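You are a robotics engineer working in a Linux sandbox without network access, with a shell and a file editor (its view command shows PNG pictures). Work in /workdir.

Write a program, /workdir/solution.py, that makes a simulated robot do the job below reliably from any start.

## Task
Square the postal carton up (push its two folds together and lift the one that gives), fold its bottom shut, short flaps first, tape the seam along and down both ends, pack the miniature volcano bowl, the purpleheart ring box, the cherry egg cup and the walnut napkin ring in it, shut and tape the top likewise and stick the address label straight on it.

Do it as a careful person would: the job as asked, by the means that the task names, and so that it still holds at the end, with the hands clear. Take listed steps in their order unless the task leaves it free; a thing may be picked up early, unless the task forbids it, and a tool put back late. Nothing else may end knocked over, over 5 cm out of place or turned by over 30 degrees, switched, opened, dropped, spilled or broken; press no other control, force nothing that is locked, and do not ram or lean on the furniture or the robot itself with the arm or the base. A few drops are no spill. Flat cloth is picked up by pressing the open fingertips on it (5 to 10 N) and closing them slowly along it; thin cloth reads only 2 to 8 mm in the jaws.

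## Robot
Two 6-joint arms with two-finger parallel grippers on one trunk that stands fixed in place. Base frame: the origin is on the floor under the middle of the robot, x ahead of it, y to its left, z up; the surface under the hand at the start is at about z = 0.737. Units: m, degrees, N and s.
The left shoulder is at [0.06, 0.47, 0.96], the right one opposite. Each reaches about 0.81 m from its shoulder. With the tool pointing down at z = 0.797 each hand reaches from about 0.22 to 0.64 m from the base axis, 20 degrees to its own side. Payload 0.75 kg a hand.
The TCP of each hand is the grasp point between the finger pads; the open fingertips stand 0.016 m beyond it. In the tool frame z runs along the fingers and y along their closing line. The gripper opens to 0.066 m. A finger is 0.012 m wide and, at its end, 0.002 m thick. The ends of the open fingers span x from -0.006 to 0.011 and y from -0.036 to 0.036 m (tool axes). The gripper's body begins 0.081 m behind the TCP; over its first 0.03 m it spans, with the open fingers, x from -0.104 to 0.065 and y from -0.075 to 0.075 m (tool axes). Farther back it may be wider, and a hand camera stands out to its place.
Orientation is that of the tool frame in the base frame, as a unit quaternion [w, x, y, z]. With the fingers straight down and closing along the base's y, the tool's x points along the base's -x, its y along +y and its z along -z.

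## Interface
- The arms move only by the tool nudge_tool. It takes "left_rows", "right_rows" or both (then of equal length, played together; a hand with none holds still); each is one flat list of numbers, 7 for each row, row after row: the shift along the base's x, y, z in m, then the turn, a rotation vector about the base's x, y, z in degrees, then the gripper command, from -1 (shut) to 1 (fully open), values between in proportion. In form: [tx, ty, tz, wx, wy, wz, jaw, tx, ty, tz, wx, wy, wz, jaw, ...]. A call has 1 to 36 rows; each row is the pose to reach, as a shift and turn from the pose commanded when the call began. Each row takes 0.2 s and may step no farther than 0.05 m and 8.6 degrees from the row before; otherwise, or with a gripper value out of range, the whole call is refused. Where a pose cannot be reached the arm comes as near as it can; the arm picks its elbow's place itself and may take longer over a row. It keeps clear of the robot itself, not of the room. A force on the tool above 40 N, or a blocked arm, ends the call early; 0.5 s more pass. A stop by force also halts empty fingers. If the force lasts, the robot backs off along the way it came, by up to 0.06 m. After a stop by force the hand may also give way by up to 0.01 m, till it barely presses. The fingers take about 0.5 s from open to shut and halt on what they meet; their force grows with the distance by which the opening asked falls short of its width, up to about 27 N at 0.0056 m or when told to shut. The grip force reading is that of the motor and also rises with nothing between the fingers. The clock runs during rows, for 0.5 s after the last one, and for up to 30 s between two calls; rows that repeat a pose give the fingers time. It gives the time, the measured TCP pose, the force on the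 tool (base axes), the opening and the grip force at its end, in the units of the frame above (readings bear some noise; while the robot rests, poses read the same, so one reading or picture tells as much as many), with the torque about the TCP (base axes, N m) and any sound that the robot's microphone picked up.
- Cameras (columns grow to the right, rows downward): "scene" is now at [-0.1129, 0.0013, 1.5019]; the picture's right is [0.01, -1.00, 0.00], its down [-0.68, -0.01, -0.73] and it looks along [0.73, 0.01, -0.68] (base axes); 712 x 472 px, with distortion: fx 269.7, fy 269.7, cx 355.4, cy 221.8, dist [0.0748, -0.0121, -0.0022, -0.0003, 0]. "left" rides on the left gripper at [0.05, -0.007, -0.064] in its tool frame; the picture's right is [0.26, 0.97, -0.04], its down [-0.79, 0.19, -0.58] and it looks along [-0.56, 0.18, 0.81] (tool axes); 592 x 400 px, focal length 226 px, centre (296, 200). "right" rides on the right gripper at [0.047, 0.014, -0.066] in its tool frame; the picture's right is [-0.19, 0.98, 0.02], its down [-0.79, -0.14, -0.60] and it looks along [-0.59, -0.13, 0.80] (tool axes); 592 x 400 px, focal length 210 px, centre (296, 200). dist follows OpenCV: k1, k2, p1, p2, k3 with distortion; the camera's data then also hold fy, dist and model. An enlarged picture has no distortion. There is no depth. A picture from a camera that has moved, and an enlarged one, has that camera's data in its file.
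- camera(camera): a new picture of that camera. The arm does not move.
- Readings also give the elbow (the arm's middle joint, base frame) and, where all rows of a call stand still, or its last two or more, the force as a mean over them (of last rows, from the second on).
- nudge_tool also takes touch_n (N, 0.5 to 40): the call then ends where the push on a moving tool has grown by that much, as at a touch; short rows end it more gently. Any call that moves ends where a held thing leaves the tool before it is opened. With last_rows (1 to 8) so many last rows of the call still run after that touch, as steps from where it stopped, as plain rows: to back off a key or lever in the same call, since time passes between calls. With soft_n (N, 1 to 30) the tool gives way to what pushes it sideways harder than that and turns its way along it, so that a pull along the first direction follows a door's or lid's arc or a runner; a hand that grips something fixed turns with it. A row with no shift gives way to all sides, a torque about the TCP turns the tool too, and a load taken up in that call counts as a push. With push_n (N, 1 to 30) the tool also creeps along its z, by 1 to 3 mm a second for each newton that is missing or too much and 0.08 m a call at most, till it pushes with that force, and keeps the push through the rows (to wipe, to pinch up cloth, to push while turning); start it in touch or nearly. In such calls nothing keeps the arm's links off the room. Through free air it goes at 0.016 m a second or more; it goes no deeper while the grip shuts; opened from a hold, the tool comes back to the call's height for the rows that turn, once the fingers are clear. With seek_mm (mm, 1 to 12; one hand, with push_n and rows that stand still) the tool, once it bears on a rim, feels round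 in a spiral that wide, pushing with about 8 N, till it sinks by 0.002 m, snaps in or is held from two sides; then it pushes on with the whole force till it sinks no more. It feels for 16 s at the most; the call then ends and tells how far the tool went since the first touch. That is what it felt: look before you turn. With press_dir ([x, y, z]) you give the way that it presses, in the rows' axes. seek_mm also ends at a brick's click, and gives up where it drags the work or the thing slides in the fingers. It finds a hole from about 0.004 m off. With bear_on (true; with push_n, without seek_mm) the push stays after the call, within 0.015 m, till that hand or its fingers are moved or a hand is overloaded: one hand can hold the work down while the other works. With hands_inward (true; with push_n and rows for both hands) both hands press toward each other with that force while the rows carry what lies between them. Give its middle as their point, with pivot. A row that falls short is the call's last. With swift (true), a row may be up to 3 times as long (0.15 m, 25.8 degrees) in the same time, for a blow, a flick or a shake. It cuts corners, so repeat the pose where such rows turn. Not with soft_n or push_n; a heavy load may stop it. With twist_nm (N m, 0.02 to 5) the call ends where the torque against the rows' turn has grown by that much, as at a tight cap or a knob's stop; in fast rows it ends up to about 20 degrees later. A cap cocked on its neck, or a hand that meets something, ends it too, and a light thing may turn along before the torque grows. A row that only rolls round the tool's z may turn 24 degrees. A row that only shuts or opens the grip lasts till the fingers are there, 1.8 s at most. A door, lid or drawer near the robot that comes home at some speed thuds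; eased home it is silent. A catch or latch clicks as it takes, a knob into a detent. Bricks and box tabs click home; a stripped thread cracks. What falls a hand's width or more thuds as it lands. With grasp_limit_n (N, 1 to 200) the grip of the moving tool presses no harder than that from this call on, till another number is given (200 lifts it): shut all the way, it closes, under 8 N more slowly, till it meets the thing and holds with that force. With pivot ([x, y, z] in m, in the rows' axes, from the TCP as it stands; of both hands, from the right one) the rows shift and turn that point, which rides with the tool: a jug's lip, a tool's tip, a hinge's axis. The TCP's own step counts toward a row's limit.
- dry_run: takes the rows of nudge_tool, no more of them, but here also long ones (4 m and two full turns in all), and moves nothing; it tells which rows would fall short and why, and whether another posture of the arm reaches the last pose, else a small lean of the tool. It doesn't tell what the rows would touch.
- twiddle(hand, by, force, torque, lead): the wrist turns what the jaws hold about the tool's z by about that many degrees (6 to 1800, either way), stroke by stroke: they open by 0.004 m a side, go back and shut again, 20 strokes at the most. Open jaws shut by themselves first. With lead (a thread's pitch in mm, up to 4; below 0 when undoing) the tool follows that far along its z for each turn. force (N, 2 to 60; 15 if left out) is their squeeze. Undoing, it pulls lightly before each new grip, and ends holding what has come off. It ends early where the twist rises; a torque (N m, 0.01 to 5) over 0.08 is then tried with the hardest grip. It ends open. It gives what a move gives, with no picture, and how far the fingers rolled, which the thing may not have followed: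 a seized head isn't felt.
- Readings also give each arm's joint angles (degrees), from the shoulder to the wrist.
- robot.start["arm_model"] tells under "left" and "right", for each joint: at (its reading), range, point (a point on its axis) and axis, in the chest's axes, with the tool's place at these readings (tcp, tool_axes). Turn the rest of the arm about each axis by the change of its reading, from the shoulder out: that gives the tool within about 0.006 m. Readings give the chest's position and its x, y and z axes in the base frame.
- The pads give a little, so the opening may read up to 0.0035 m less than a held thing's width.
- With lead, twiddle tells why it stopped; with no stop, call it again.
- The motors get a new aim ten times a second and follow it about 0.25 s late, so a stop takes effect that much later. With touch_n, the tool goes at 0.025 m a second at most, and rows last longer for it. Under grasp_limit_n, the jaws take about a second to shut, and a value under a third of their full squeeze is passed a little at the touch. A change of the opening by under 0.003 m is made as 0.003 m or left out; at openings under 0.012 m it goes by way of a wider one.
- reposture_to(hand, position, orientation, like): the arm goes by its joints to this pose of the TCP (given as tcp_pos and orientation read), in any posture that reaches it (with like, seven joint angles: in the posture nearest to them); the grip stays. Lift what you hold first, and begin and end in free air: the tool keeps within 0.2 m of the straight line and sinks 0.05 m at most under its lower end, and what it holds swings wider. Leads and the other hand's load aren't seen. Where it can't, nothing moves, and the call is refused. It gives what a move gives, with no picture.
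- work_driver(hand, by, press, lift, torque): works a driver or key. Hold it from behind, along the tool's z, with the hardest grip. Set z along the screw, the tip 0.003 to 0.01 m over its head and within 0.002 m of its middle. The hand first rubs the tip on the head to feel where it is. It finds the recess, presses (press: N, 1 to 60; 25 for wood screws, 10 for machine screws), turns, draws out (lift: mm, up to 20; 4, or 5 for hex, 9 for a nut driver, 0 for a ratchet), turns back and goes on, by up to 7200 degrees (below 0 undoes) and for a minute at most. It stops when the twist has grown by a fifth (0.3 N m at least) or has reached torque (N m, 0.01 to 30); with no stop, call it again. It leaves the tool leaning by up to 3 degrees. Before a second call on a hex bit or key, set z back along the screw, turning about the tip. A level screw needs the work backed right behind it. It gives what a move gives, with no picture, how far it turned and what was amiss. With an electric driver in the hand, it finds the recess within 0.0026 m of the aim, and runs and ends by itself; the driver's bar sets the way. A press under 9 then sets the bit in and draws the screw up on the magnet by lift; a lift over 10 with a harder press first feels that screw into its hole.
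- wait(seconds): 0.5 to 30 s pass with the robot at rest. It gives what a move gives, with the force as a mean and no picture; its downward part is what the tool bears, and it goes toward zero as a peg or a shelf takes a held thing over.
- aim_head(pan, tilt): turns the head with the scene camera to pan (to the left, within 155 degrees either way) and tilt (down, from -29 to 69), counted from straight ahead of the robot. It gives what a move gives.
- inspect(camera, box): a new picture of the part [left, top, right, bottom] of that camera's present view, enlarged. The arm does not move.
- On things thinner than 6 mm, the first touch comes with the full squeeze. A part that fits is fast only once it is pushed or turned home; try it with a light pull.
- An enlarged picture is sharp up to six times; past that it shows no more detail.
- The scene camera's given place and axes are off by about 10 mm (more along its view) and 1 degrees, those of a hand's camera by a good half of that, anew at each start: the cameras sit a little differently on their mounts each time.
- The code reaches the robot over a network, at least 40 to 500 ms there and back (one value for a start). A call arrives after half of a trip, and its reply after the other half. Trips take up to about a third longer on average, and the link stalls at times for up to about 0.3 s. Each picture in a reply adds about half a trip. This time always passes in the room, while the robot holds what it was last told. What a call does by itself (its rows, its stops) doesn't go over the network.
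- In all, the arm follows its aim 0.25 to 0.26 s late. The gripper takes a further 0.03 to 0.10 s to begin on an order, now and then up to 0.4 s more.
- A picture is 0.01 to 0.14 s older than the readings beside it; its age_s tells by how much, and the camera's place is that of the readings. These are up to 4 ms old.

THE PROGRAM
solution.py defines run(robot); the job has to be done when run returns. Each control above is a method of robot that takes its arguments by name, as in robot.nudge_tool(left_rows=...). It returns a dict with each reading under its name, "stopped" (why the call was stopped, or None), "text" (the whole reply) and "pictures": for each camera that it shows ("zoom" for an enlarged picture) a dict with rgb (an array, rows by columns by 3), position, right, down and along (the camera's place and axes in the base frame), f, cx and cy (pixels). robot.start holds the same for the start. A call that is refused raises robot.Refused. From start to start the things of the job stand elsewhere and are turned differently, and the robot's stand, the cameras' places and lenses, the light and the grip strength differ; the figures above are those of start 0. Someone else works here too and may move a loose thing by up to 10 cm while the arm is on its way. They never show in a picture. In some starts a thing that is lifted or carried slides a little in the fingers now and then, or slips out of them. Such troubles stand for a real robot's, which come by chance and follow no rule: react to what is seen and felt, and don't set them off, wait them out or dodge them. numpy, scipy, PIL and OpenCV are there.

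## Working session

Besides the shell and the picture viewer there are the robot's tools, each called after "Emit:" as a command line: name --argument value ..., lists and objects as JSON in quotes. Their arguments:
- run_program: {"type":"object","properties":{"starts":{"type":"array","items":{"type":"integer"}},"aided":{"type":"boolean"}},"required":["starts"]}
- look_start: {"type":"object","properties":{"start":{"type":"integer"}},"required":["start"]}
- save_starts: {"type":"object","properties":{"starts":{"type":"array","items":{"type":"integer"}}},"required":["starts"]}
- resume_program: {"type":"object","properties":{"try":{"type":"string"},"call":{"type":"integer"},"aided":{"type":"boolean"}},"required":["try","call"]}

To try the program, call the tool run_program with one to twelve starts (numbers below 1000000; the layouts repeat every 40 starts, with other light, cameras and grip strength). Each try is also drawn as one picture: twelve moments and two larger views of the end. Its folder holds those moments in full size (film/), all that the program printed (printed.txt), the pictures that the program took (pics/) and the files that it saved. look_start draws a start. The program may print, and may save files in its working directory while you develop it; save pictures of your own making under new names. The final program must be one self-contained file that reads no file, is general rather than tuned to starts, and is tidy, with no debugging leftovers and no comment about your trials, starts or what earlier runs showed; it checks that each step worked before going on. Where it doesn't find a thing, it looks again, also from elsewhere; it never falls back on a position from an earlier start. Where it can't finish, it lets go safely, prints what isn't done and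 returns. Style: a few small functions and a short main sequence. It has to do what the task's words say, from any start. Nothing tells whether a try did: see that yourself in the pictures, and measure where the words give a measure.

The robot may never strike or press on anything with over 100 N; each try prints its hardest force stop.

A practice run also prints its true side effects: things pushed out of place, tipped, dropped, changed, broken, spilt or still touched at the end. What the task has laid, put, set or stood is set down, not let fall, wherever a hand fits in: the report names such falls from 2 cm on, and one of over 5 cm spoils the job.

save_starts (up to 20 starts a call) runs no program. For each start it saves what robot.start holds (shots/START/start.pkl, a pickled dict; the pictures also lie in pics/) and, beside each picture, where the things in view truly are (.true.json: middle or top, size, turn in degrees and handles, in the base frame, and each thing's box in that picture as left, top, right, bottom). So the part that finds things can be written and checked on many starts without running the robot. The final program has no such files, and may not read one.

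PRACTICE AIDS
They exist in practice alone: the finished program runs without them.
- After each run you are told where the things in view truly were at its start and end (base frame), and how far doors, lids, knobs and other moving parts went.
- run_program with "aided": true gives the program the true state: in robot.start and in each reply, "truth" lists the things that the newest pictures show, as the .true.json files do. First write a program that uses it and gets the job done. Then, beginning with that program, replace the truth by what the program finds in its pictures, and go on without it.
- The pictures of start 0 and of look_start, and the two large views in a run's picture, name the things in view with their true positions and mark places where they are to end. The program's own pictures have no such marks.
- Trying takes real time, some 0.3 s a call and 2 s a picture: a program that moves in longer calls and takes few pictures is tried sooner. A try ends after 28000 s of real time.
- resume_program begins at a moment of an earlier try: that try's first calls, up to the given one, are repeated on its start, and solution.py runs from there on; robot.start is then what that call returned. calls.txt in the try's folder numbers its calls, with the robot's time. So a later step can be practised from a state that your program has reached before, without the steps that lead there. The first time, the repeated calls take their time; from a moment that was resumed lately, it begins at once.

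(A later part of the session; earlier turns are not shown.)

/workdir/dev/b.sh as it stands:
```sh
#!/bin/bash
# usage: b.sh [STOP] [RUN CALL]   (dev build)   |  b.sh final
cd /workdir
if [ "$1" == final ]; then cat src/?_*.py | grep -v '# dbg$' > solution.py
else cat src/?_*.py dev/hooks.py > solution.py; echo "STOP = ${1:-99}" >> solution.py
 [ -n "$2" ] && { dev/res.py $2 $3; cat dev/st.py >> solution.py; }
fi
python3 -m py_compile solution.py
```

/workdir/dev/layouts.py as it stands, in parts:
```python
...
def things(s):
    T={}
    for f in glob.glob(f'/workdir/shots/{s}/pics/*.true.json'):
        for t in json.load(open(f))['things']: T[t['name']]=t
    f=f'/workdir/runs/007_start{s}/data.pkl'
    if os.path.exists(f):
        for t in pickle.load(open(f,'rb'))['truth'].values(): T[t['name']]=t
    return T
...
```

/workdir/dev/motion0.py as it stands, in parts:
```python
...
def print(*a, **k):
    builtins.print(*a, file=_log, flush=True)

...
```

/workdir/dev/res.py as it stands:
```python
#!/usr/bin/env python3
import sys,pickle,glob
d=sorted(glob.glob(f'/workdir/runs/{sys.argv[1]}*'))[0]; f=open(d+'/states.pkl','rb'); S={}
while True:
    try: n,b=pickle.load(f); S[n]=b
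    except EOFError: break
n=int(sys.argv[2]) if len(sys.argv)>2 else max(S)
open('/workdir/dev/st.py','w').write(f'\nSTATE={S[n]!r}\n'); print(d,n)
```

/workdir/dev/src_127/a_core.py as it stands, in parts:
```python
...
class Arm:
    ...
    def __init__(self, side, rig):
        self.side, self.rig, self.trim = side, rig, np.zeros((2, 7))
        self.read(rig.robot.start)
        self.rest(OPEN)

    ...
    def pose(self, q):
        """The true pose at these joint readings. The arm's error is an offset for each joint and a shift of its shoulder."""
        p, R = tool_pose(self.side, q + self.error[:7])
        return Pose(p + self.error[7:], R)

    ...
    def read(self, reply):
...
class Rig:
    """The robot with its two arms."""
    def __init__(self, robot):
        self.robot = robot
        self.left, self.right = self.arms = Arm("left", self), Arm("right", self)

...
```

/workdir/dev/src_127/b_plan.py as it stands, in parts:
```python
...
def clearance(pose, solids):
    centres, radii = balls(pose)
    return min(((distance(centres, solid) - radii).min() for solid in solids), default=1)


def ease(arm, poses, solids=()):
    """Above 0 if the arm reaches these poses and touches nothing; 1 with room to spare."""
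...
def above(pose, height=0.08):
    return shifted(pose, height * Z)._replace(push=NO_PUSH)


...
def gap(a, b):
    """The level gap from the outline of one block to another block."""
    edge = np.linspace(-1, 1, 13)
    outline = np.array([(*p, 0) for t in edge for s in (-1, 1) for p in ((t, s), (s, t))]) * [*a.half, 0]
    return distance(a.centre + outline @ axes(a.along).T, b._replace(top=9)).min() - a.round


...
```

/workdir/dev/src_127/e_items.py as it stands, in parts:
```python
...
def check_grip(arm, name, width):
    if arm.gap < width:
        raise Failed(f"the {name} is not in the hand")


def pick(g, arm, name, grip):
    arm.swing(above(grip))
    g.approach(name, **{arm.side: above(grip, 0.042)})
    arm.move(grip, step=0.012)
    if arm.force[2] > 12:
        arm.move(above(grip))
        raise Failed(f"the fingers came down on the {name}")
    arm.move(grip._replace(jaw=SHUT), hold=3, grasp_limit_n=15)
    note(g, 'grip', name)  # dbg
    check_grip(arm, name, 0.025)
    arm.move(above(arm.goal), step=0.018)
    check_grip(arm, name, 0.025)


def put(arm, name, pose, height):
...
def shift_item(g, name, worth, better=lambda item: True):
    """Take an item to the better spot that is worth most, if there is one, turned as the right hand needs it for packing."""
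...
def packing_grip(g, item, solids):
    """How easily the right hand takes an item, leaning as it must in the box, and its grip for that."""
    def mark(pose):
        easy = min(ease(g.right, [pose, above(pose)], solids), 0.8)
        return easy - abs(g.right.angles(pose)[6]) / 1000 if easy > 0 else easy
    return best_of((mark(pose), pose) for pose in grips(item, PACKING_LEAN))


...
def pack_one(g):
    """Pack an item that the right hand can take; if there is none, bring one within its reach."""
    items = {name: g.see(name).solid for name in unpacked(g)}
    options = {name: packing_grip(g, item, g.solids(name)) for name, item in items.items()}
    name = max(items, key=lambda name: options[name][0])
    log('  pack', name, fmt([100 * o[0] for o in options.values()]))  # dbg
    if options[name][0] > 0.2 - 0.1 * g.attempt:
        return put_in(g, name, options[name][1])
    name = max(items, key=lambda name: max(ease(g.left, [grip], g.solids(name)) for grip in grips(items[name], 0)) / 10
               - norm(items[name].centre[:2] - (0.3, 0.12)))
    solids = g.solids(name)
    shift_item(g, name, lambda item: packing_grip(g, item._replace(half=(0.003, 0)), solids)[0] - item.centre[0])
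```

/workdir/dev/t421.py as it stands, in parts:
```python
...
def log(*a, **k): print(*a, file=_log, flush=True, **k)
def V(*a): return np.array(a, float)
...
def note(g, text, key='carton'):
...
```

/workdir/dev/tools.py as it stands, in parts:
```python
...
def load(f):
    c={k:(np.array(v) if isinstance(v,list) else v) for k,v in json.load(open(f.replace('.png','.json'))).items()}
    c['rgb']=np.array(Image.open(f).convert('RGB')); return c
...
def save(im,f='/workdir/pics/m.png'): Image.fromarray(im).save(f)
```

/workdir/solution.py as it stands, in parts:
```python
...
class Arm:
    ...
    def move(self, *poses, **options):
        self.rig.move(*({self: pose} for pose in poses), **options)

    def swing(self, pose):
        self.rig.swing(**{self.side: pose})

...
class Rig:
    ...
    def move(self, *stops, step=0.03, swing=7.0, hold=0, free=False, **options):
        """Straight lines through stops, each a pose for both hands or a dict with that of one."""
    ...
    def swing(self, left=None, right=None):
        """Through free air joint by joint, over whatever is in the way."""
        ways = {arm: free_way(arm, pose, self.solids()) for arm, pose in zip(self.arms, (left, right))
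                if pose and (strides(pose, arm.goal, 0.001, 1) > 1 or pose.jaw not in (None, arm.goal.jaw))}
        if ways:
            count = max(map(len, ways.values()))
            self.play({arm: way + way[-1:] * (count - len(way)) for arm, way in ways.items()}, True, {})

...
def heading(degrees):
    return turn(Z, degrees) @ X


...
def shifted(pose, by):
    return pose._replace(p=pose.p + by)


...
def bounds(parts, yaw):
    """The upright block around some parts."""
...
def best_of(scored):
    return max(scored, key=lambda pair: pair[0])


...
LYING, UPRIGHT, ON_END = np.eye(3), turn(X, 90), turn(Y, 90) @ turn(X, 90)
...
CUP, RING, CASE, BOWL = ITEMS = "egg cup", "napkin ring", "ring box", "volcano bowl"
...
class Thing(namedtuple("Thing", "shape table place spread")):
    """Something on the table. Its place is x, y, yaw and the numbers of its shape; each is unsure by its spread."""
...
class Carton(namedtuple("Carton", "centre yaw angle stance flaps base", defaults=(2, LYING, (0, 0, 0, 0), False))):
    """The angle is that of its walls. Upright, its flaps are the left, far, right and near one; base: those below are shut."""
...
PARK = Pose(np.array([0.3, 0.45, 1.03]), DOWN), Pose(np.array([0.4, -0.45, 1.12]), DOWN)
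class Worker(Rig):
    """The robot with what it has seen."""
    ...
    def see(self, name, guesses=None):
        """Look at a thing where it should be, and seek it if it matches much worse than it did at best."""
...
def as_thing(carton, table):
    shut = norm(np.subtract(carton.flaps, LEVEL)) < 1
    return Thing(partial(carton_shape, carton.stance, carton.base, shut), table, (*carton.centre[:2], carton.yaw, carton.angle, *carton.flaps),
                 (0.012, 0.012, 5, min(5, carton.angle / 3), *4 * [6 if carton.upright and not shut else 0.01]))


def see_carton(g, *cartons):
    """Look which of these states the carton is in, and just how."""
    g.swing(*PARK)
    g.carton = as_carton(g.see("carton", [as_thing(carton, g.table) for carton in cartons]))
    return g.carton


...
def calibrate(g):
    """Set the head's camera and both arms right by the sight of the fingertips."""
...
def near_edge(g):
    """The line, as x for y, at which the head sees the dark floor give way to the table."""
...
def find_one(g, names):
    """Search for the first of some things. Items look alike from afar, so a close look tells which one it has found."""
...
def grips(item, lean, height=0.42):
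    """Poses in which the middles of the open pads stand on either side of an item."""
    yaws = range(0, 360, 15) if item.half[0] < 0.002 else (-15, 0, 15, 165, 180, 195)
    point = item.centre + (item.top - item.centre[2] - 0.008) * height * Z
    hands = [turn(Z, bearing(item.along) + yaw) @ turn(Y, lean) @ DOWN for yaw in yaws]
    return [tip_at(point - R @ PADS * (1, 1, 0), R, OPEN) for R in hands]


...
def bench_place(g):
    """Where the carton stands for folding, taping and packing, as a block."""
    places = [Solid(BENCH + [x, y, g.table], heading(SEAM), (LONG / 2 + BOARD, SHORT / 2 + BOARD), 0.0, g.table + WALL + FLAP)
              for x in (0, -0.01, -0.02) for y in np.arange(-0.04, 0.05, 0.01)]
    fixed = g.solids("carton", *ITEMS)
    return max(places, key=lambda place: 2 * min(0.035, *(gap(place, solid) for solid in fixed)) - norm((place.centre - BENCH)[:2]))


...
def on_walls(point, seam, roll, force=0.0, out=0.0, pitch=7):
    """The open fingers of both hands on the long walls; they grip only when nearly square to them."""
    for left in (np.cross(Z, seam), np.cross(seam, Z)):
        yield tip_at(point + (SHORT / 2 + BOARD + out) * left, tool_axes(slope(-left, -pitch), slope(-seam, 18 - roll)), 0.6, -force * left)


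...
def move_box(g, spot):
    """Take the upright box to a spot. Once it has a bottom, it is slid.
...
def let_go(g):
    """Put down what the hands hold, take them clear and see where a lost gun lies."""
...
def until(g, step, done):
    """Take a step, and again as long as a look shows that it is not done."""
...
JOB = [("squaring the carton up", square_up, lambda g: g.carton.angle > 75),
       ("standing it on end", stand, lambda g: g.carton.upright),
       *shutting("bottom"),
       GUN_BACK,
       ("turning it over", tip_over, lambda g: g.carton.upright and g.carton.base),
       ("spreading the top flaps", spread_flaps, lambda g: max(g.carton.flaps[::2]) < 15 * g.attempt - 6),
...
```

View /workdir/pics/m471.png

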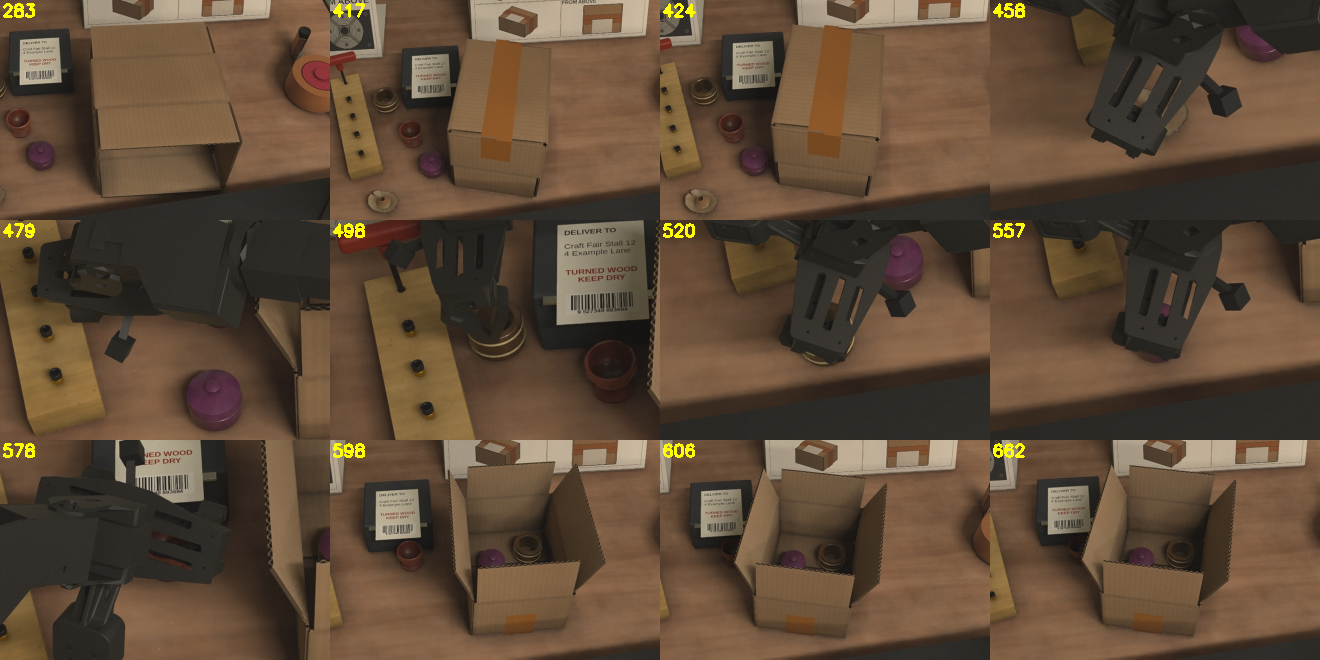

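```bash
cd /workdir/dev; cat > t_hem.py <<'E'
import pickle,glob,types
exec(open('/workdir/solution.py').read())
st=pickle.load(open(sorted(glob.glob('/workdir/shots/*/start.pkl'))[0],'rb'))
g=Worker.__new__(Worker); Rig.__init__(g,types.SimpleNamespace(start=st)); g.table=.7328; g.things={}
for n,p in (('label feeder',(.512,-.016,-4)),('screw rack',(.461,.146,10)),('tape gun',(.367,-.565,18)),(CUP,(.457,-.028,0,1))):
    g.things[n]=Thing(partial(rigid_shape,n),g.table,p,(.005,.005,5))
print(bench_place(g).centre)
for dy in (0,-.02,-.035,-.05,-.07):
    g.carton=Carton(np.array([.378,-.157+dy,.785]),-20 if not dy else -18,90,UPRIGHT,(-21,1,-23,6),True); g.things['carton']=as_thing(g.carton,g.table)
    item,solids=g.things[CUP].solid,g.solids(CUP)
    def room(arm,pose): return min(ease(arm,[pose,above(pose)],solids),.7)-pose.R[2,2]/2
    for arm in g.arms:
        r,(lean,h,gr)=best_of((room(arm,gr)-h,(lean,h,gr)) for lean in range(-65,51,5) for h in (0,.25) for gr in grips(item,lean,.42+h))
        print(dy,arm.side,round(r,2),lean,h,[round(1000*min(clearance(p,[s]) for p in (gr,above(gr)))) for s in solids], round(1000*gap(item,g.things['carton'].solid)))
E
OMP_NUM_THREADS=1 timeout 200 python3 t_hem.py; sed -n '/^def ease/,/^$/p;/^def above/,/^$/p' ../src/b_plan.py ../src/a_core.py; grep -n "FEEDER" ../src/*.py | head
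python3 - <<'E'
import glob,cv2,numpy as np
from PIL import Image
L=[('127_start453',607),('125_start425',627),('125_start428',587),('127_start471',572),('127_start471',581),('127_start471',582)]
ims=[cv2.putText(cv2.resize(np.array(Image.open(glob.glob(f'/workdir/runs/{r}/pics/{n:03d}_*.png')[0]).convert('RGB')),(480,330),interpolation=cv2.INTER_AREA),f'{r} {n}',(2,16),0,.55,(255,255,0),2) for r,n in L]
Image.fromarray(np.vstack([np.hstack(ims[:3]),np.hstack(ims[3:])])).save('/workdir/pics/m.png')
E
```

```text
[ 0.39   -0.165   0.7328]
0 left -1.23 35 0 [210, -24, 10, 45, 125, 100, 421, 438, 461, 496, 429, 514, 440, -25] 19
0 right -0.53 0 0.25 [128, -5, -11, 92, 97, 155, 410, 426, 448, 467, 404, 509, 421, -12] 19
-0.02 left -0.86 20 0 [205, -17, 17, 81, 132, 139, 401, 417, 440, 478, 410, 493, 426, -20] 37
-0.02 right -0.29 -10 0 [148, -1, -12, 91, 114, 157, 397, 414, 436, 458, 395, 496, 411, -12] 37
-0.035 left -0.38 -20 0 [165, -12, 17, 85, 139, 144, 390, 407, 429, 463, 396, 484, 413, -13] 52
-0.035 right 0.06 -10 0 [142, -6, -2, 91, 127, 151, 392, 409, 431, 457, 392, 490, 409, -4] 52
-0.05 left 0.05 20 0 [204, -6, 23, 84, 143, 143, 390, 407, 429, 464, 397, 484, 414, 0] 66
-0.05 right 0.43 10 0 [189, -1, 4, 91, 147, 151, 390, 407, 429, 456, 391, 487, 408, 2] 66
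-0.07 left 0.05 20 0 [204, -6, 23, 84, 143, 143, 390, 407, 429, 464, 397, 484, 414, 19] 85
-0.07 right 0.67 20 0 [205, 3, 11, 91, 153, 151, 384, 401, 423, 454, 388, 479, 405, 12] 85
def ease(arm, poses, solids=()):
    """Above 0 if the arm reaches these poses and touches nothing; 1 with room to spare."""
    worst = 1.0
    for pose in poses:
        q = arm.angles(pose)
        if margin(q) < 0:
            return -9.0
        worst = min(worst, margin(q) / 10, (q[3] - 18) / 20, (q[5] - 15) / 12, (165 - abs(q[4])) / 15,
                    (clearance(pose, [PLATFORM]) - 0.017) / 0.005, clearance(pose, solids) / 0.015)
    return worst

def above(pose, height=0.08):
    return shifted(pose, height * Z)._replace(push=NO_PUSH)

../src/d_things.py:6:LABEL, FEEDER = np.array([0.114, 0.076, 0.0003]), 0.075
../src/d_things.py:16:        block(1000 * FEEDER * Z, np.diag(1000 * LABEL)), block((31, 0, 36), np.diag((108, 119, 72)))]),
../src/h_label.py:29:    (match, label), yaws = see_label(g, above(g.see("label feeder").pose, FEEDER)), range(-25, 26, 5)
```

View /workdir/pics/m.png

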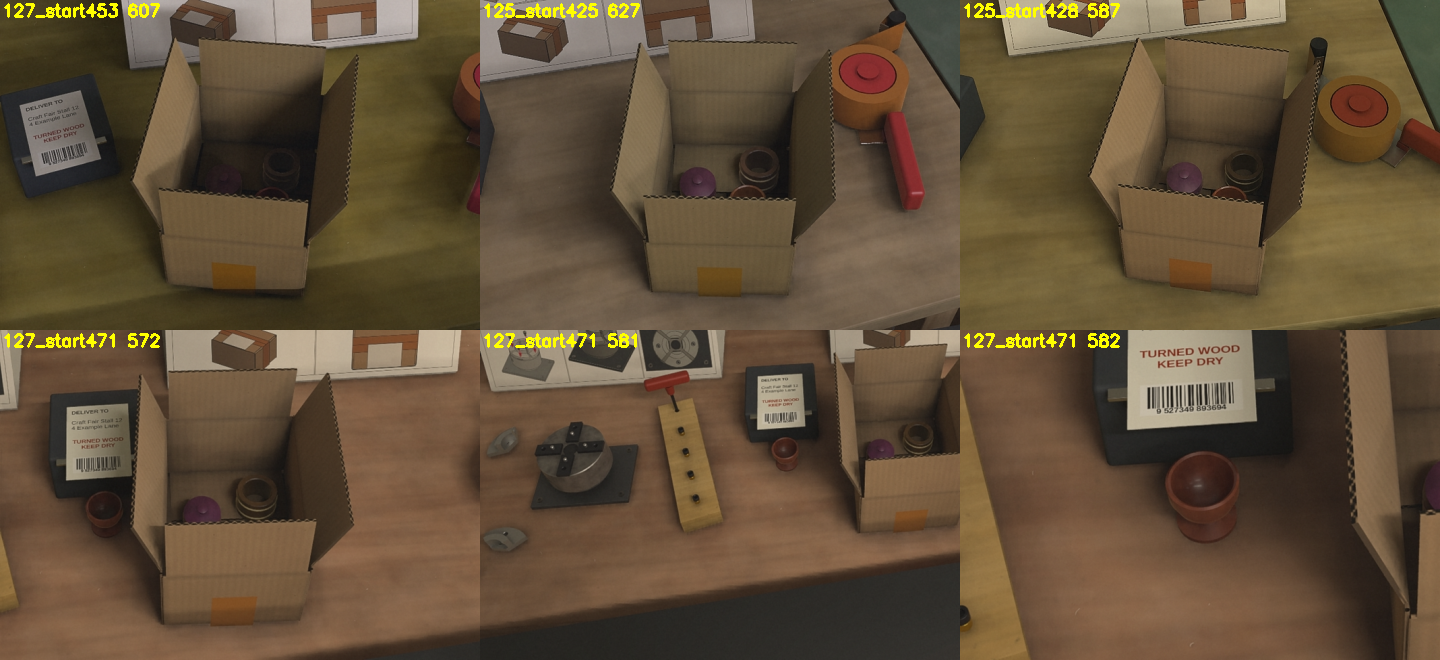

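```bash
cd /workdir; sed -n '/^def gap/,/^$/p;/^def bounds/,/^$/p;/^def shifted/,/^$/p' src/*.py; python3 - <<'E'
p='/workdir/src/e_items.py'; s=open(p).read()
s=s.replace('''def pick(g, arm, name, grip):
    arm.swing(above(grip))
''','''def pick(g, arm, name, grip):
    """Grip an item and lift it; one that stands under the label is drawn out first."""
    feeder = g.things["label feeder"]
    arm.swing(above(grip))
''')
s=s.replace('''    check_grip(arm, name, 0.025)
    arm.move(above(arm.goal), step=0.018)
''','''    check_grip(arm, name, 0.025)
    if gap(g.things[name].solid, bounds(feeder.parts[:1], feeder.place[2])) < -0.004:
        arm.move(above(shifted(arm.goal, -0.035 * feeder.pose.R[:, 0]), 0.008), step=0.008)
    arm.move(above(arm.goal), step=0.018)
''')
s=s.replace('''    """Pack an item that the right hand can take; if there is none, bring one within its reach."""''','''    """Pack an item that the right hand can take; if there is none, bring one within its reach, if need be with the box slid aside."""''')
s=s.replace('''    shift_item(g, name, lambda item: packing_grip(g, item._replace(half=(0.003, 0)), solids)[0] - item.centre[0])
''','''
    def worth(item):
        return packing_grip(g, item._replace(half=(0.003, 0)), solids)[0] - item.centre[0]
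    try:
        shift_item(g, name, worth)
    except OutOfReach:
        move_box(g, g.carton.centre - 0.07 * Y)
        g.see(name)
        shift_item(g, name, worth)
''')
open(p,'w').write(s)
E
dev/b.sh final; diff dev/solution_127.py solution.py
cd dev; cat >> t_hem.py <<'E'
f=g.things['label feeder']; print('under', gap(g.things[CUP].solid,bounds(f.parts[:1],f.place[2])), f.pose.R[:,0])
for x in (.44,.433,.42): print(x,gap(g.things[CUP].solid._replace(centre=np.array([x,-.02,g.table])),bounds(f.parts[:1],f.place[2])))
for y in (-.157,-.227,-.245):
  for back in (0,.03,.06):
    P=np.array([.378,y,.81])-back*heading(-18)
    print(y,back,[[round(ease(a,[p],g.solids('carton')),2) for a,p in zip(g.arms,on_walls(P+up*Z,heading(-18),90,0,out,25))] for out,up in ((0,0),(.03,0),(.06,.1),(.06,.16))])
E
OMP_NUM_THREADS=1 python3 t_hem.py | tail -13
```

```text
def shifted(pose, by):
    return pose._replace(p=pose.p + by)

def gap(a, b):
    """The level gap from the outline of one block to another block."""
    edge = np.linspace(-1, 1, 13)
    outline = np.array([(*p, 0) for t in edge for s in (-1, 1) for p in ((t, s), (s, t))]) * [*a.half, 0]
    return distance(a.centre + outline @ axes(a.along).T, b._replace(top=9)).min() - a.round

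def bounds(parts, yaw):
    """The upright block around some parts."""
    points = corners(parts) @ turn(Z, yaw)
    low, high = points.min(0), points.max(0)
    half = (high - low)[:2] / 2
    radius = half.min() if parts[0].shape[1] > 4 else 0.0
    return Solid(turn(Z, yaw) @ (*low[:2] + half, low[2]), heading(yaw), half - radius, radius, high[2])

823a824,825
>     """Grip an item and lift it; one that stands under the label is drawn out first."""
>     feeder = g.things["label feeder"]
831a834,835
>     if gap(g.things[name].solid, bounds(feeder.parts[:1], feeder.place[2])) < -0.004:
>         arm.move(above(shifted(arm.goal, -0.035 * feeder.pose.R[:, 0]), 0.008), step=0.008)
925c929
<     """Pack an item that the right hand can take; if there is none, bring one within its reach."""
---
>     """Pack an item that the right hand can take; if there is none, bring one within its reach, if need be with the box slid aside."""
934c938,946
<     shift_item(g, name, lambda item: packing_grip(g, item._replace(half=(0.003, 0)), solids)[0] - item.centre[0])
---
> 
>     def worth(item):
>         return packing_grip(g, item._replace(half=(0.003, 0)), solids)[0] - item.centre[0]
>     try:
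>         shift_item(g, name, worth)
>     except OutOfReach:
>         move_box(g, g.carton.centre - 0.07 * Y)
>         g.see(name)
>         shift_item(g, name, worth)
under -0.025971054920639086 [ 0.99756405 -0.06975647  0.        ]
0.44 -0.00845441427626905
0.433 -0.0014714659244502784
0.42 0.011496866728927448
-0.157 0 [[np.float64(-0.56), 1.0], [np.float64(-0.64), 1.0], [1.0, 1.0], [1.0, 1.0]]
-0.157 0.03 [[np.float64(0.67), 1.0], [np.float64(0.64), 1.0], [1.0, 1.0], [1.0, 1.0]]
-0.157 0.06 [[1.0, 1.0], [1.0, 1.0], [1.0, 1.0], [1.0, 1.0]]
-0.227 0 [[-9.0, 1.0], [np.float64(0.03), 1.0], [1.0, 1.0], [1.0, 1.0]]
-0.227 0.03 [[0.49, 1.0], [np.float64(0.36), 1.0], [1.0, 1.0], [1.0, 1.0]]
-0.227 0.06 [[1.0, 1.0], [np.float64(0.89), 1.0], [1.0, 1.0], [1.0, 1.0]]
-0.245 0 [[-9.0, 1.0], [-9.0, 1.0], [1.0, 1.0], [1.0, 1.0]]
-0.245 0.03 [[0.08, 1.0], [0.53, 1.0], [1.0, 1.0], [1.0, 1.0]]
-0.245 0.06 [[0.78, 1.0], [np.float64(0.85), 1.0], [1.0, 1.0], [1.0, 1.0]]
```

```bash
cd /workdir; cp solution.py dev/solution_129.py
cat > dev/t471.py <<'E'

def run(robot):
    g = Worker(robot); g.k = [j[0] for j in JOB].index('packing thing 4')
    try:
        g.swing(*PARK); calibrate(g); g.table = 0.7328
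        g.matches['carton'] = 0.3
        see_carton(g, Carton(V(.378, -.157, .785), -20, 90, UPRIGHT, (-21, 1, -23, 6), True))
        for n, p in (('label feeder', (.512, -.016, -4)), ('screw rack', (.461, .146, 10))):
            g.things[n] = Thing(partial(rigid_shape, n), g.table, p, (0.005, 0.005, 5))
        g.things[CUP] = Thing(partial(rigid_shape, CUP), g.table, (.457, -.028, 0, .96), (0.005, 0.005, 5, .04)); g.matches[CUP] = 0.3
        find_one(g, ['tape gun']); g.gun_home, g.edge = g.things['tape gun'], near_edge(g)
        until(g, *JOB[g.k][1:]); note(g, 'end'); log('DONE')
    except Exception:
        log('ABORT', traceback.format_exc()[-650:]); let_go(g)
E
dev/b.sh; cat dev/t471.py >> solution.py; python3 -m py_compile solution.py; tail -2 runs/127_start471/calls.txt
```

```text
608 1266.8 s nudge_tool
609 1268.6 s nudge_tool
```

Emit:
resume_program --try "127_start471" --call 609 --aided true

```text
start 471: the program ran to its end; ended at 1839 s after 281 calls; force stops 6, the hardest at 56 N; side effects: none; picture: runs/128_start471/film.png
truly, at the start (base frame, m): postal carton middle [0.377, -0.206, 0.735], turned -94.0 degrees; miniature volcano bowl middle [0.301, 0.038, 0.744], turned -71.0 degrees; postal carton inside top [0.332, -0.203, 0.811], turned -94.0 degrees; purpleheart ring box middle [0.28, -0.045, 0.753], turned -91.0 degrees; cherry egg cup middle [0.411, 0.037, 0.752], turned -131.0 degrees; walnut napkin ring middle [0.345, -0.028, 0.748], turned -82.0 degrees; address label middle [0.512, -0.016, 0.808], turned -94.0 degrees; jaw screw middle [0.37, 0.13, 0.767], turned -170.0 degrees; jaw screw middle [0.416, 0.138, 0.767], turned -170.0 degrees; jaw screw middle [0.461, 0.146, 0.767], turned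 -170.0 degrees; screw rack middle [0.461, 0.146, 0.751], turned -80.0 degrees; jaw screw middle [0.506, 0.155, 0.767], turned -170.0 degrees; red hex key middle [0.559, 0.164, 0.79], turned -80.0 degrees; label feeder middle [0.538, -0.018, 0.77], turned -94.0 degrees; postal carton back wall middle [0.366, -0.356, 0.744], turned to 178.0 degrees (shut 90.0, open 0.0); postal carton back bottom flap middle [0.277, -0.349, 0.744], turned to 0.0 degrees (shut 90.0, open 0.0)
truly, at the end (base frame, m): postal carton middle [0.4, -0.12, 0.785], turned -22.0 degrees; miniature volcano bowl middle [0.371, -0.132, 0.748], turned -18.0 degrees; postal carton inside top [0.371, -0.191, 0.741], turned -22.0 degrees; purpleheart ring box middle [0.415, -0.153, 0.76], turned -65.0 degrees; cherry egg cup middle [0.459, -0.022, 0.752], turned -131.0 degrees; walnut napkin ring middle [0.465, -0.174, 0.756], turned 74.0 degrees; address label middle [0.528, -0.025, 0.808], turned -88.0 degrees; dovetail jaw middle [0.323, 0.475, 0.746], turned 87.0 degrees; postal carton back top flap middle [0.345, -0.267, 0.874], turned to -5.9 degrees (shut 90.0, open 0.0); dovetail jaw middle [0.367, 0.42, 0.746], turned -13.0 degrees; postal carton right top flap middle [0.472, -0.231, 0.87], turned to 0.8 degrees (shut 90.0, open 0.0); dovetail jaw middle [0.454, 0.52, 0.746], turned 110.0 degrees; red tape gun middle [0.367, -0.565, 0.762], turned 18.0 degrees; dovetail jaw middle [0.556, 0.459, 0.746], turned 57.0 degrees; postal carton back wall middle [0.347, -0.264, 0.785], turned to 91.9 degrees (shut 90.0, open 0.0); jaw screw middle [0.372, 0.159, 0.767], turned -177.0 degrees
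truly, parts that move: postal carton back wall turns from 90 (shut) to 0 (open) degrees: 178 at the start, 45 to 178 on the way, 91.9 at the end; postal carton back bottom flap turns from 90 (shut) to 0 (open) degrees: 0 at the start, -14.4 to 90.5 on the way, 89.9 at the end; postal carton back top flap turns from 90 (shut) to 0 (open) degrees: 0 at the start, -44 to 2.7 on the way, -5.9 at the end; postal carton left top flap turns from 90 (shut) to 0 (open) degrees: 0 at the start, 0 to 18.8 on the way, 4.4 at the end; postal carton left wall turns from 90 (shut) to 0 (open) degrees: 2 at the start, 2 to 135 on the way, 88.1 at the end; postal carton front top flap turns from 90 (shut) to 0 (open) degrees: 0 at the start, -46.4 to 2.6 on the way, -19.7 at the end; postal carton left bottom flap turns from 90 (shut) to 0 (open) degrees: 0 at the start, 0 to 153.7 on the way, 89.7 at the end; postal carton front bottom flap turns from 90 (shut) to 0 (open) degrees: 0 at the start, -0.2 to 90.4 on the way, 90 at the end
```

```bash
cd /workdir; cp dev/solution_127.py solution.py; cut -c1-220 runs/128_start471/log.txt | head -90
```

```text
  !! resync right 15 -12 21
  !! resync right 48 -23 7
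  !! resync right 55 -17 33
  !! resync right 34 -15 -5
calib 30 0.58 1.4 | 11 2 -3 -12 -1 12 | 6 -1 -0 2 -29 1 11 0 -1 0 | 12 -3 0 2 -20 -18 -1 -2 0 0
  96 carton 0.23 363 -172 4 97 -21 -5 -9 -11 | e 58 7 yaw 7 tilt 90 a 88 tb-6
  search tape gun 0.00 0.00
  98 tape gun 0.74 370 -564 19 | e 3 1 yaw 18
== 11 pack_one #0 call 99 t 1453 cpu 14
  !! centre box -27 -7 4 -60 4
  101 carton 0.23 350 -171 6 99 -20 -19 -8 -22 | e 45 8 yaw 7 tilt 90 a 88 bb90 bf90 tb-6 tf-19 tl4
  102 FAILED the carton was moved @1281: 294 -103 785 yaw 7 tilt 90 a 88 bb90 bf90 tb-6 tf-19 tl4 | l 1 1 0 F -1 4 1 g 52 | r 1 1 -2 F 1 1 3 g 53
  110 carton 0.25 348 -171 7 99 -20 -22 -7 -21 | e 43 8 yaw 7 tilt 90 a 88 tb-6
== 11 pack_one #1 call 110 t 1485 cpu 19
  !! centre box -42 -6 7 -60 7
  112 carton 0.23 344 -172 5 99 -19 -28 -9 -19 | e 39 7 yaw 7 tilt 90 a 88 bb90 bf90 tb-6 tf-19 tl4
  116 tipped: 340 -68 785 yaw -23 tilt 90 a 88 bb90 bf90 bl90 br90 tb-6 tf-19 | l 11 7 -3 F -2 6 2 g 52 | r -2 -1 -1 F 0 -1 -4 g 53
  119 carton 0.31 339 -145 -23 87 -17 18 2 -15 | e ? yaw -23 tilt 90 a -1 tb-6
  120 egg cup 0.38 458 -19 -4 | e -1 3 yaw -131
  pack egg cup -131
  shift egg cup right 458 -19 733 -> 290 100 733 40 -14 -9 -8 -7 -7 3 15 44 46 48 48 50 ease -69 69 -0.98
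  !! resync right -1 5 26
  126 egg cup 0.35 458 -19 -6 | e -1 3 yaw -131
  ! 127 stopped in row 3 (right hand): the force on the tool passed its limit at 47 N (the readings are from after the stop)
  130 FAILED a move was cut short @956: 340 -68 785 yaw -23 tilt 90 a 88 bf90 br90 tf-19 | r 0 0 -0 F 3 5 6 g 66
  138 carton 0.37 316 -137 -23 88 -19 2 3 3 | e ? yaw -23 tilt 90 a -1 tb-6
== 11 pack_one #2 call 138 t 1543 cpu 30
  !! centre box -74 28 -23 0 -23
  140 carton 0.35 316 -137 -23 88 -19 1 3 3 | e 4 3 yaw -23 tilt 90 a 88 bb90 bf90 tb-6 tf-19 tl4
  144 tipped: 351 -83 785 yaw -13 tilt 90 a 88 bb90 bf90 br90 tb-6 tf-19 | l -9 2 -0 F -18 19 10 g 50 | r 3 -12 -7 F -5 -8 3 g 52
  147 carton 0.43 340 -157 -12 88 -20 1 -6 4 | e 3 2 yaw -13 tilt 90 a 88 tb-6
  pack egg cup -121
  shift egg cup right 458 -19 733 -> 290 70 733 0 42 42 46 47 48 48 48 50 50 50 51 51 ease -83 90 -1.00
  !! centre box 0 70 -12 0 -12
  151 carton 0.40 338 -157 -12 88 -20 0 -6 5 | e 2 2 yaw -13 tilt 90 a 88 bb90 bf90 tb-6 tf-19 tl4
  155 tipped: 362 -154 785 yaw -23 tilt 90 a 88 bb90 bf90 bl90 br90 tb-6 tf-19 | l 12 7 -2 F 0 4 2 g 52 | r -3 -1 -1 F 1 -2 -3 g 53
  158 carton 0.39 336 -223 -23 88 -20 0 -6 4 | e 3 2 yaw -23 tilt 90 a 88 tb-6
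  shift egg cup right 458 -19 733 -> 300 90 733 20 42 42 46 47 47 48 48 50 50 50 51 51 ease -9 85 -0.98
  !! resync right -1 4 22
  search egg cup 0.38 0.55
  !! resync right 5 6 24
  ! 175 stopped in row 3 (right hand): the force on the tool passed its limit at 56 N (the readings are from after the stop)
  178 FAILED a move was cut short @960: 361 -154 785 yaw -23 tilt 90 a -1 bf90 tf-19 | r 0 0 0 F -0 1 6 g 66
  187 carton 0.39 337 -224 -23 88 -20 1 -6 4 | e 4 2 yaw -23 tilt 90 a 88 tb-6
== 11 pack_one #3 call 187 t 1656 cpu 50
  !! centre box -53 -59 -23 -30 -23
  189 carton 0.37 336 -223 -23 88 -20 0 -6 5 | e 3 2 yaw -23 tilt 90 a 88 bb90 bf90 bl90 tb-6 tf-19 tl4
  193 tipped: 407 -94 785 yaw -22 tilt 90 a 88 bb90 bf90 bl90 br90 tb-6 tf-19 tl4 | l 7 7 -4 F 2 1 -2 g 52 | r -3 -1 -9 F -1 -1 2 g 53
  196 carton 0.42 385 -163 -22 88 -19 2 4 3 | e 5 3 yaw -22 tilt 90 a 88 tb-6
  197 egg cup 0.42 458 -19 -1 | e -1 3 yaw -131
  pack egg cup -134
  shift egg cup right 458 -19 733 -> 290 80 733 0 47 48 49 49 50 50 50 50 50 51 51 51 ease -81 100 -0.98
  !! centre box 0 70 -22 -60 -22
  200 carton 0.39 384 -163 -22 88 -19 1 4 3 | e 4 3 yaw -22 tilt 90 a 88 bb90 bf90 tb-6 tf-19 tl4
  204 tipped: 394 -160 785 yaw -23 tilt 90 a 88 bb90 bf90 bl90 br90 tb-6 tf-19 tl4 | l 13 6 1 F 2 0 0 g 52 | r -2 -1 -4 F -1 -1 -3 g 53
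  207 carton 0.42 367 -229 -22 88 -19 -1 -6 6 | e 1 3 yaw -23 tilt 90 a 88 tb-6 tl4
  shift egg cup right 458 -20 733 -> 310 70 733 0 47 48 49 49 50 50 50 50 50 51 51 51 ease -10 99 -0.98
  !! resync right 1 4 23
  215 egg cup 0.41 458 -19 -3 | e -1 3 yaw -131
  ! 216 stopped in row 3 (right hand): the force on the tool passed its limit at 48 N (the readings are from after the stop)
  219 FAILED a move was cut short @960: 393 -160 785 yaw -23 tilt 90 a -1 bf90 tf-19 | r 0 0 0 F -3 -2 5 g 66
  228 carton 0.42 367 -229 -22 88 -19 -1 -6 6 | e 1 3 yaw -23 tilt 90 a 88 tb-6 tl4
== 11 pack_one #4 call 228 t 1743 cpu 66
  !! centre box -23 -64 -22 -60 -22
  230 carton 0.40 367 -229 -22 88 -19 -1 -6 6 | e 1 3 yaw -23 tilt 90 a 88 bb90 bf90 bl90 tb-6 tf-19 tl4
  234 tipped: 411 -97 785 yaw -22 tilt 90 a 88 bb90 bf90 bl90 br90 tb-6 tf-19 tl4 | l 7 7 -9 F 4 0 -4 g 52 | r -1 -2 -3 F -3 -2 -1 g 53
  237 carton 0.42 388 -166 -22 88 -19 1 4 3 | e 5 3 yaw -22 tilt 90 a 88 tb-6
  pack egg cup -128
  shift egg cup right 458 -19 733 -> 290 70 733 0 47 48 49 50 50 50 50 50 51 51 51 51 ease -78 89 -1.00
  !! resync right 3 15 35
  ! 245 stopped in row 3 (right hand): the force on the tool passed its limit at 50 N (the readings are from after the stop)
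  248 FAILED a move was cut short @956: 401 -119 785 yaw -22 tilt 90 a -1 bf90 tf-23 | r 1 -2 -1 F -5 -6 1 g 66
  256 carton 0.41 375 -188 -22 88 -23 -1 7 6 | e 1 3 yaw -22 tilt 90 a 88 tb-6
== 11 pack_one #5 call 256 t 1797 cpu 74
  pack egg cup -87
  shift egg cup right 458 -19 733 -> 290 60 733 0 50 50 50 50 50 50 50 51 51 51 51 51 ease -36 100 -0.97
  !! resync right 1 2 24
  ! 264 stopped in row 3 (right hand): the force on the tool passed its limit at 50 N (the readings are from after the stop)
  267 FAILED a move was cut short @956: 400 -119 785 yaw -22 tilt 90 a 88 bf90 tf-23 | r -0 0 0 F 1 4 8 g 66
  275 carton 0.40 375 -188 -22 89 -20 -1 7 6 | e 1 4 yaw -22 tilt 90 a 88 tb-6
ABORT Traceback (most recent call last):
  File "solution.py", line 1929, in run
    until(g, *JOB[g.k][1:]); note(g, 'end'); log('DONE')
    ~~~~~^^^^^^^^^^^^^^^^^^
  File "solution.py", line 1778, in until
    raise Failed(reason)
<run_path>.Failed: a move was cut short
```

View /workdir/runs/128_start471/film.png

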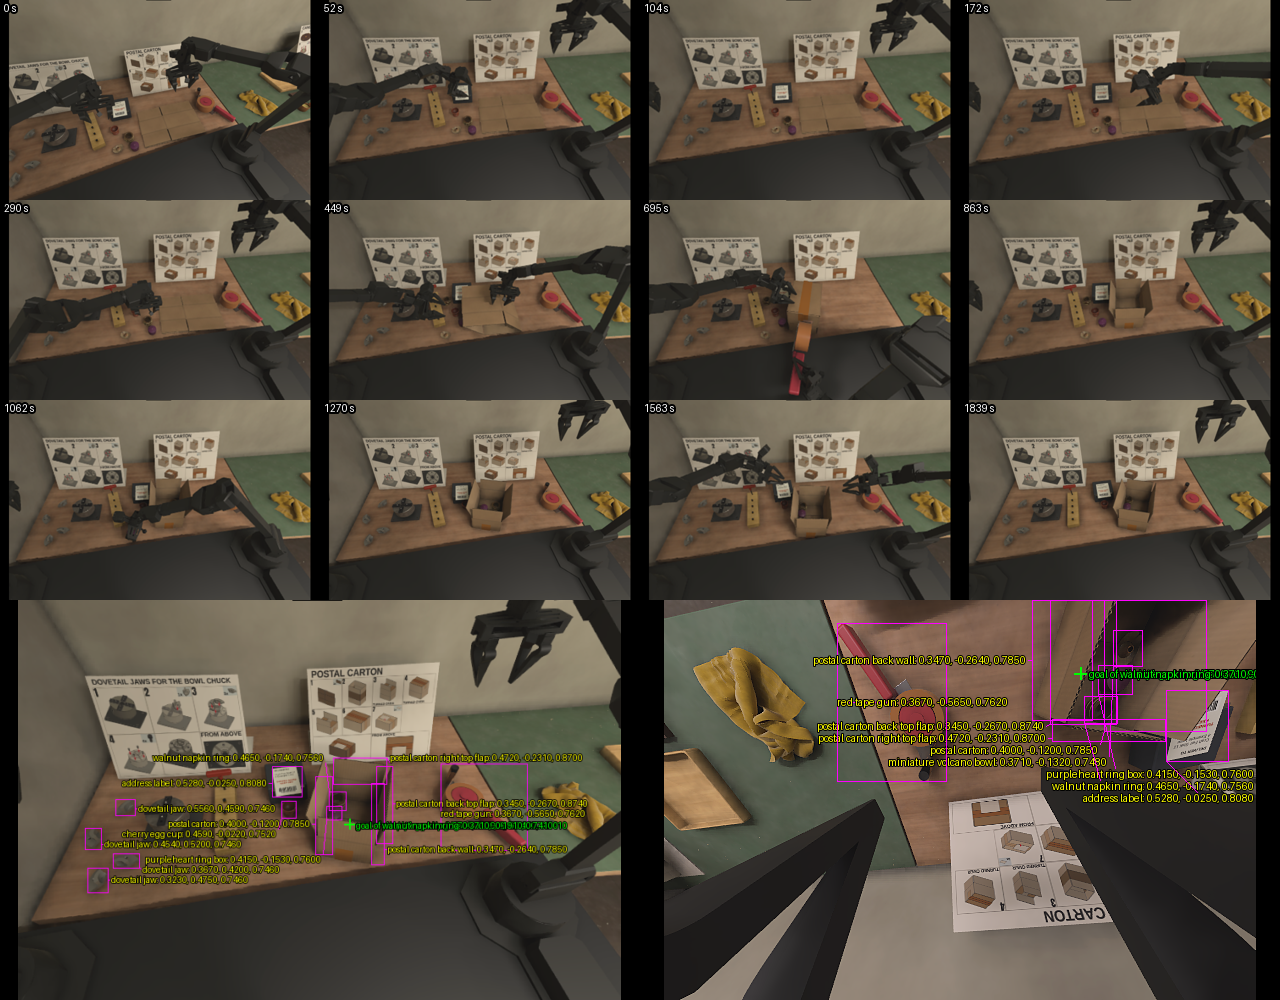

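```bash
cd /workdir; cmp solution.py runs/127_start468/solution.py && echo "identical to the build of run 127"; python3 -m py_compile solution.py && grep -cE "dbg|note\(|seen\(|fmt\(|truth|open\(" solution.py
```

```text
identical to the build of run 127
0
```

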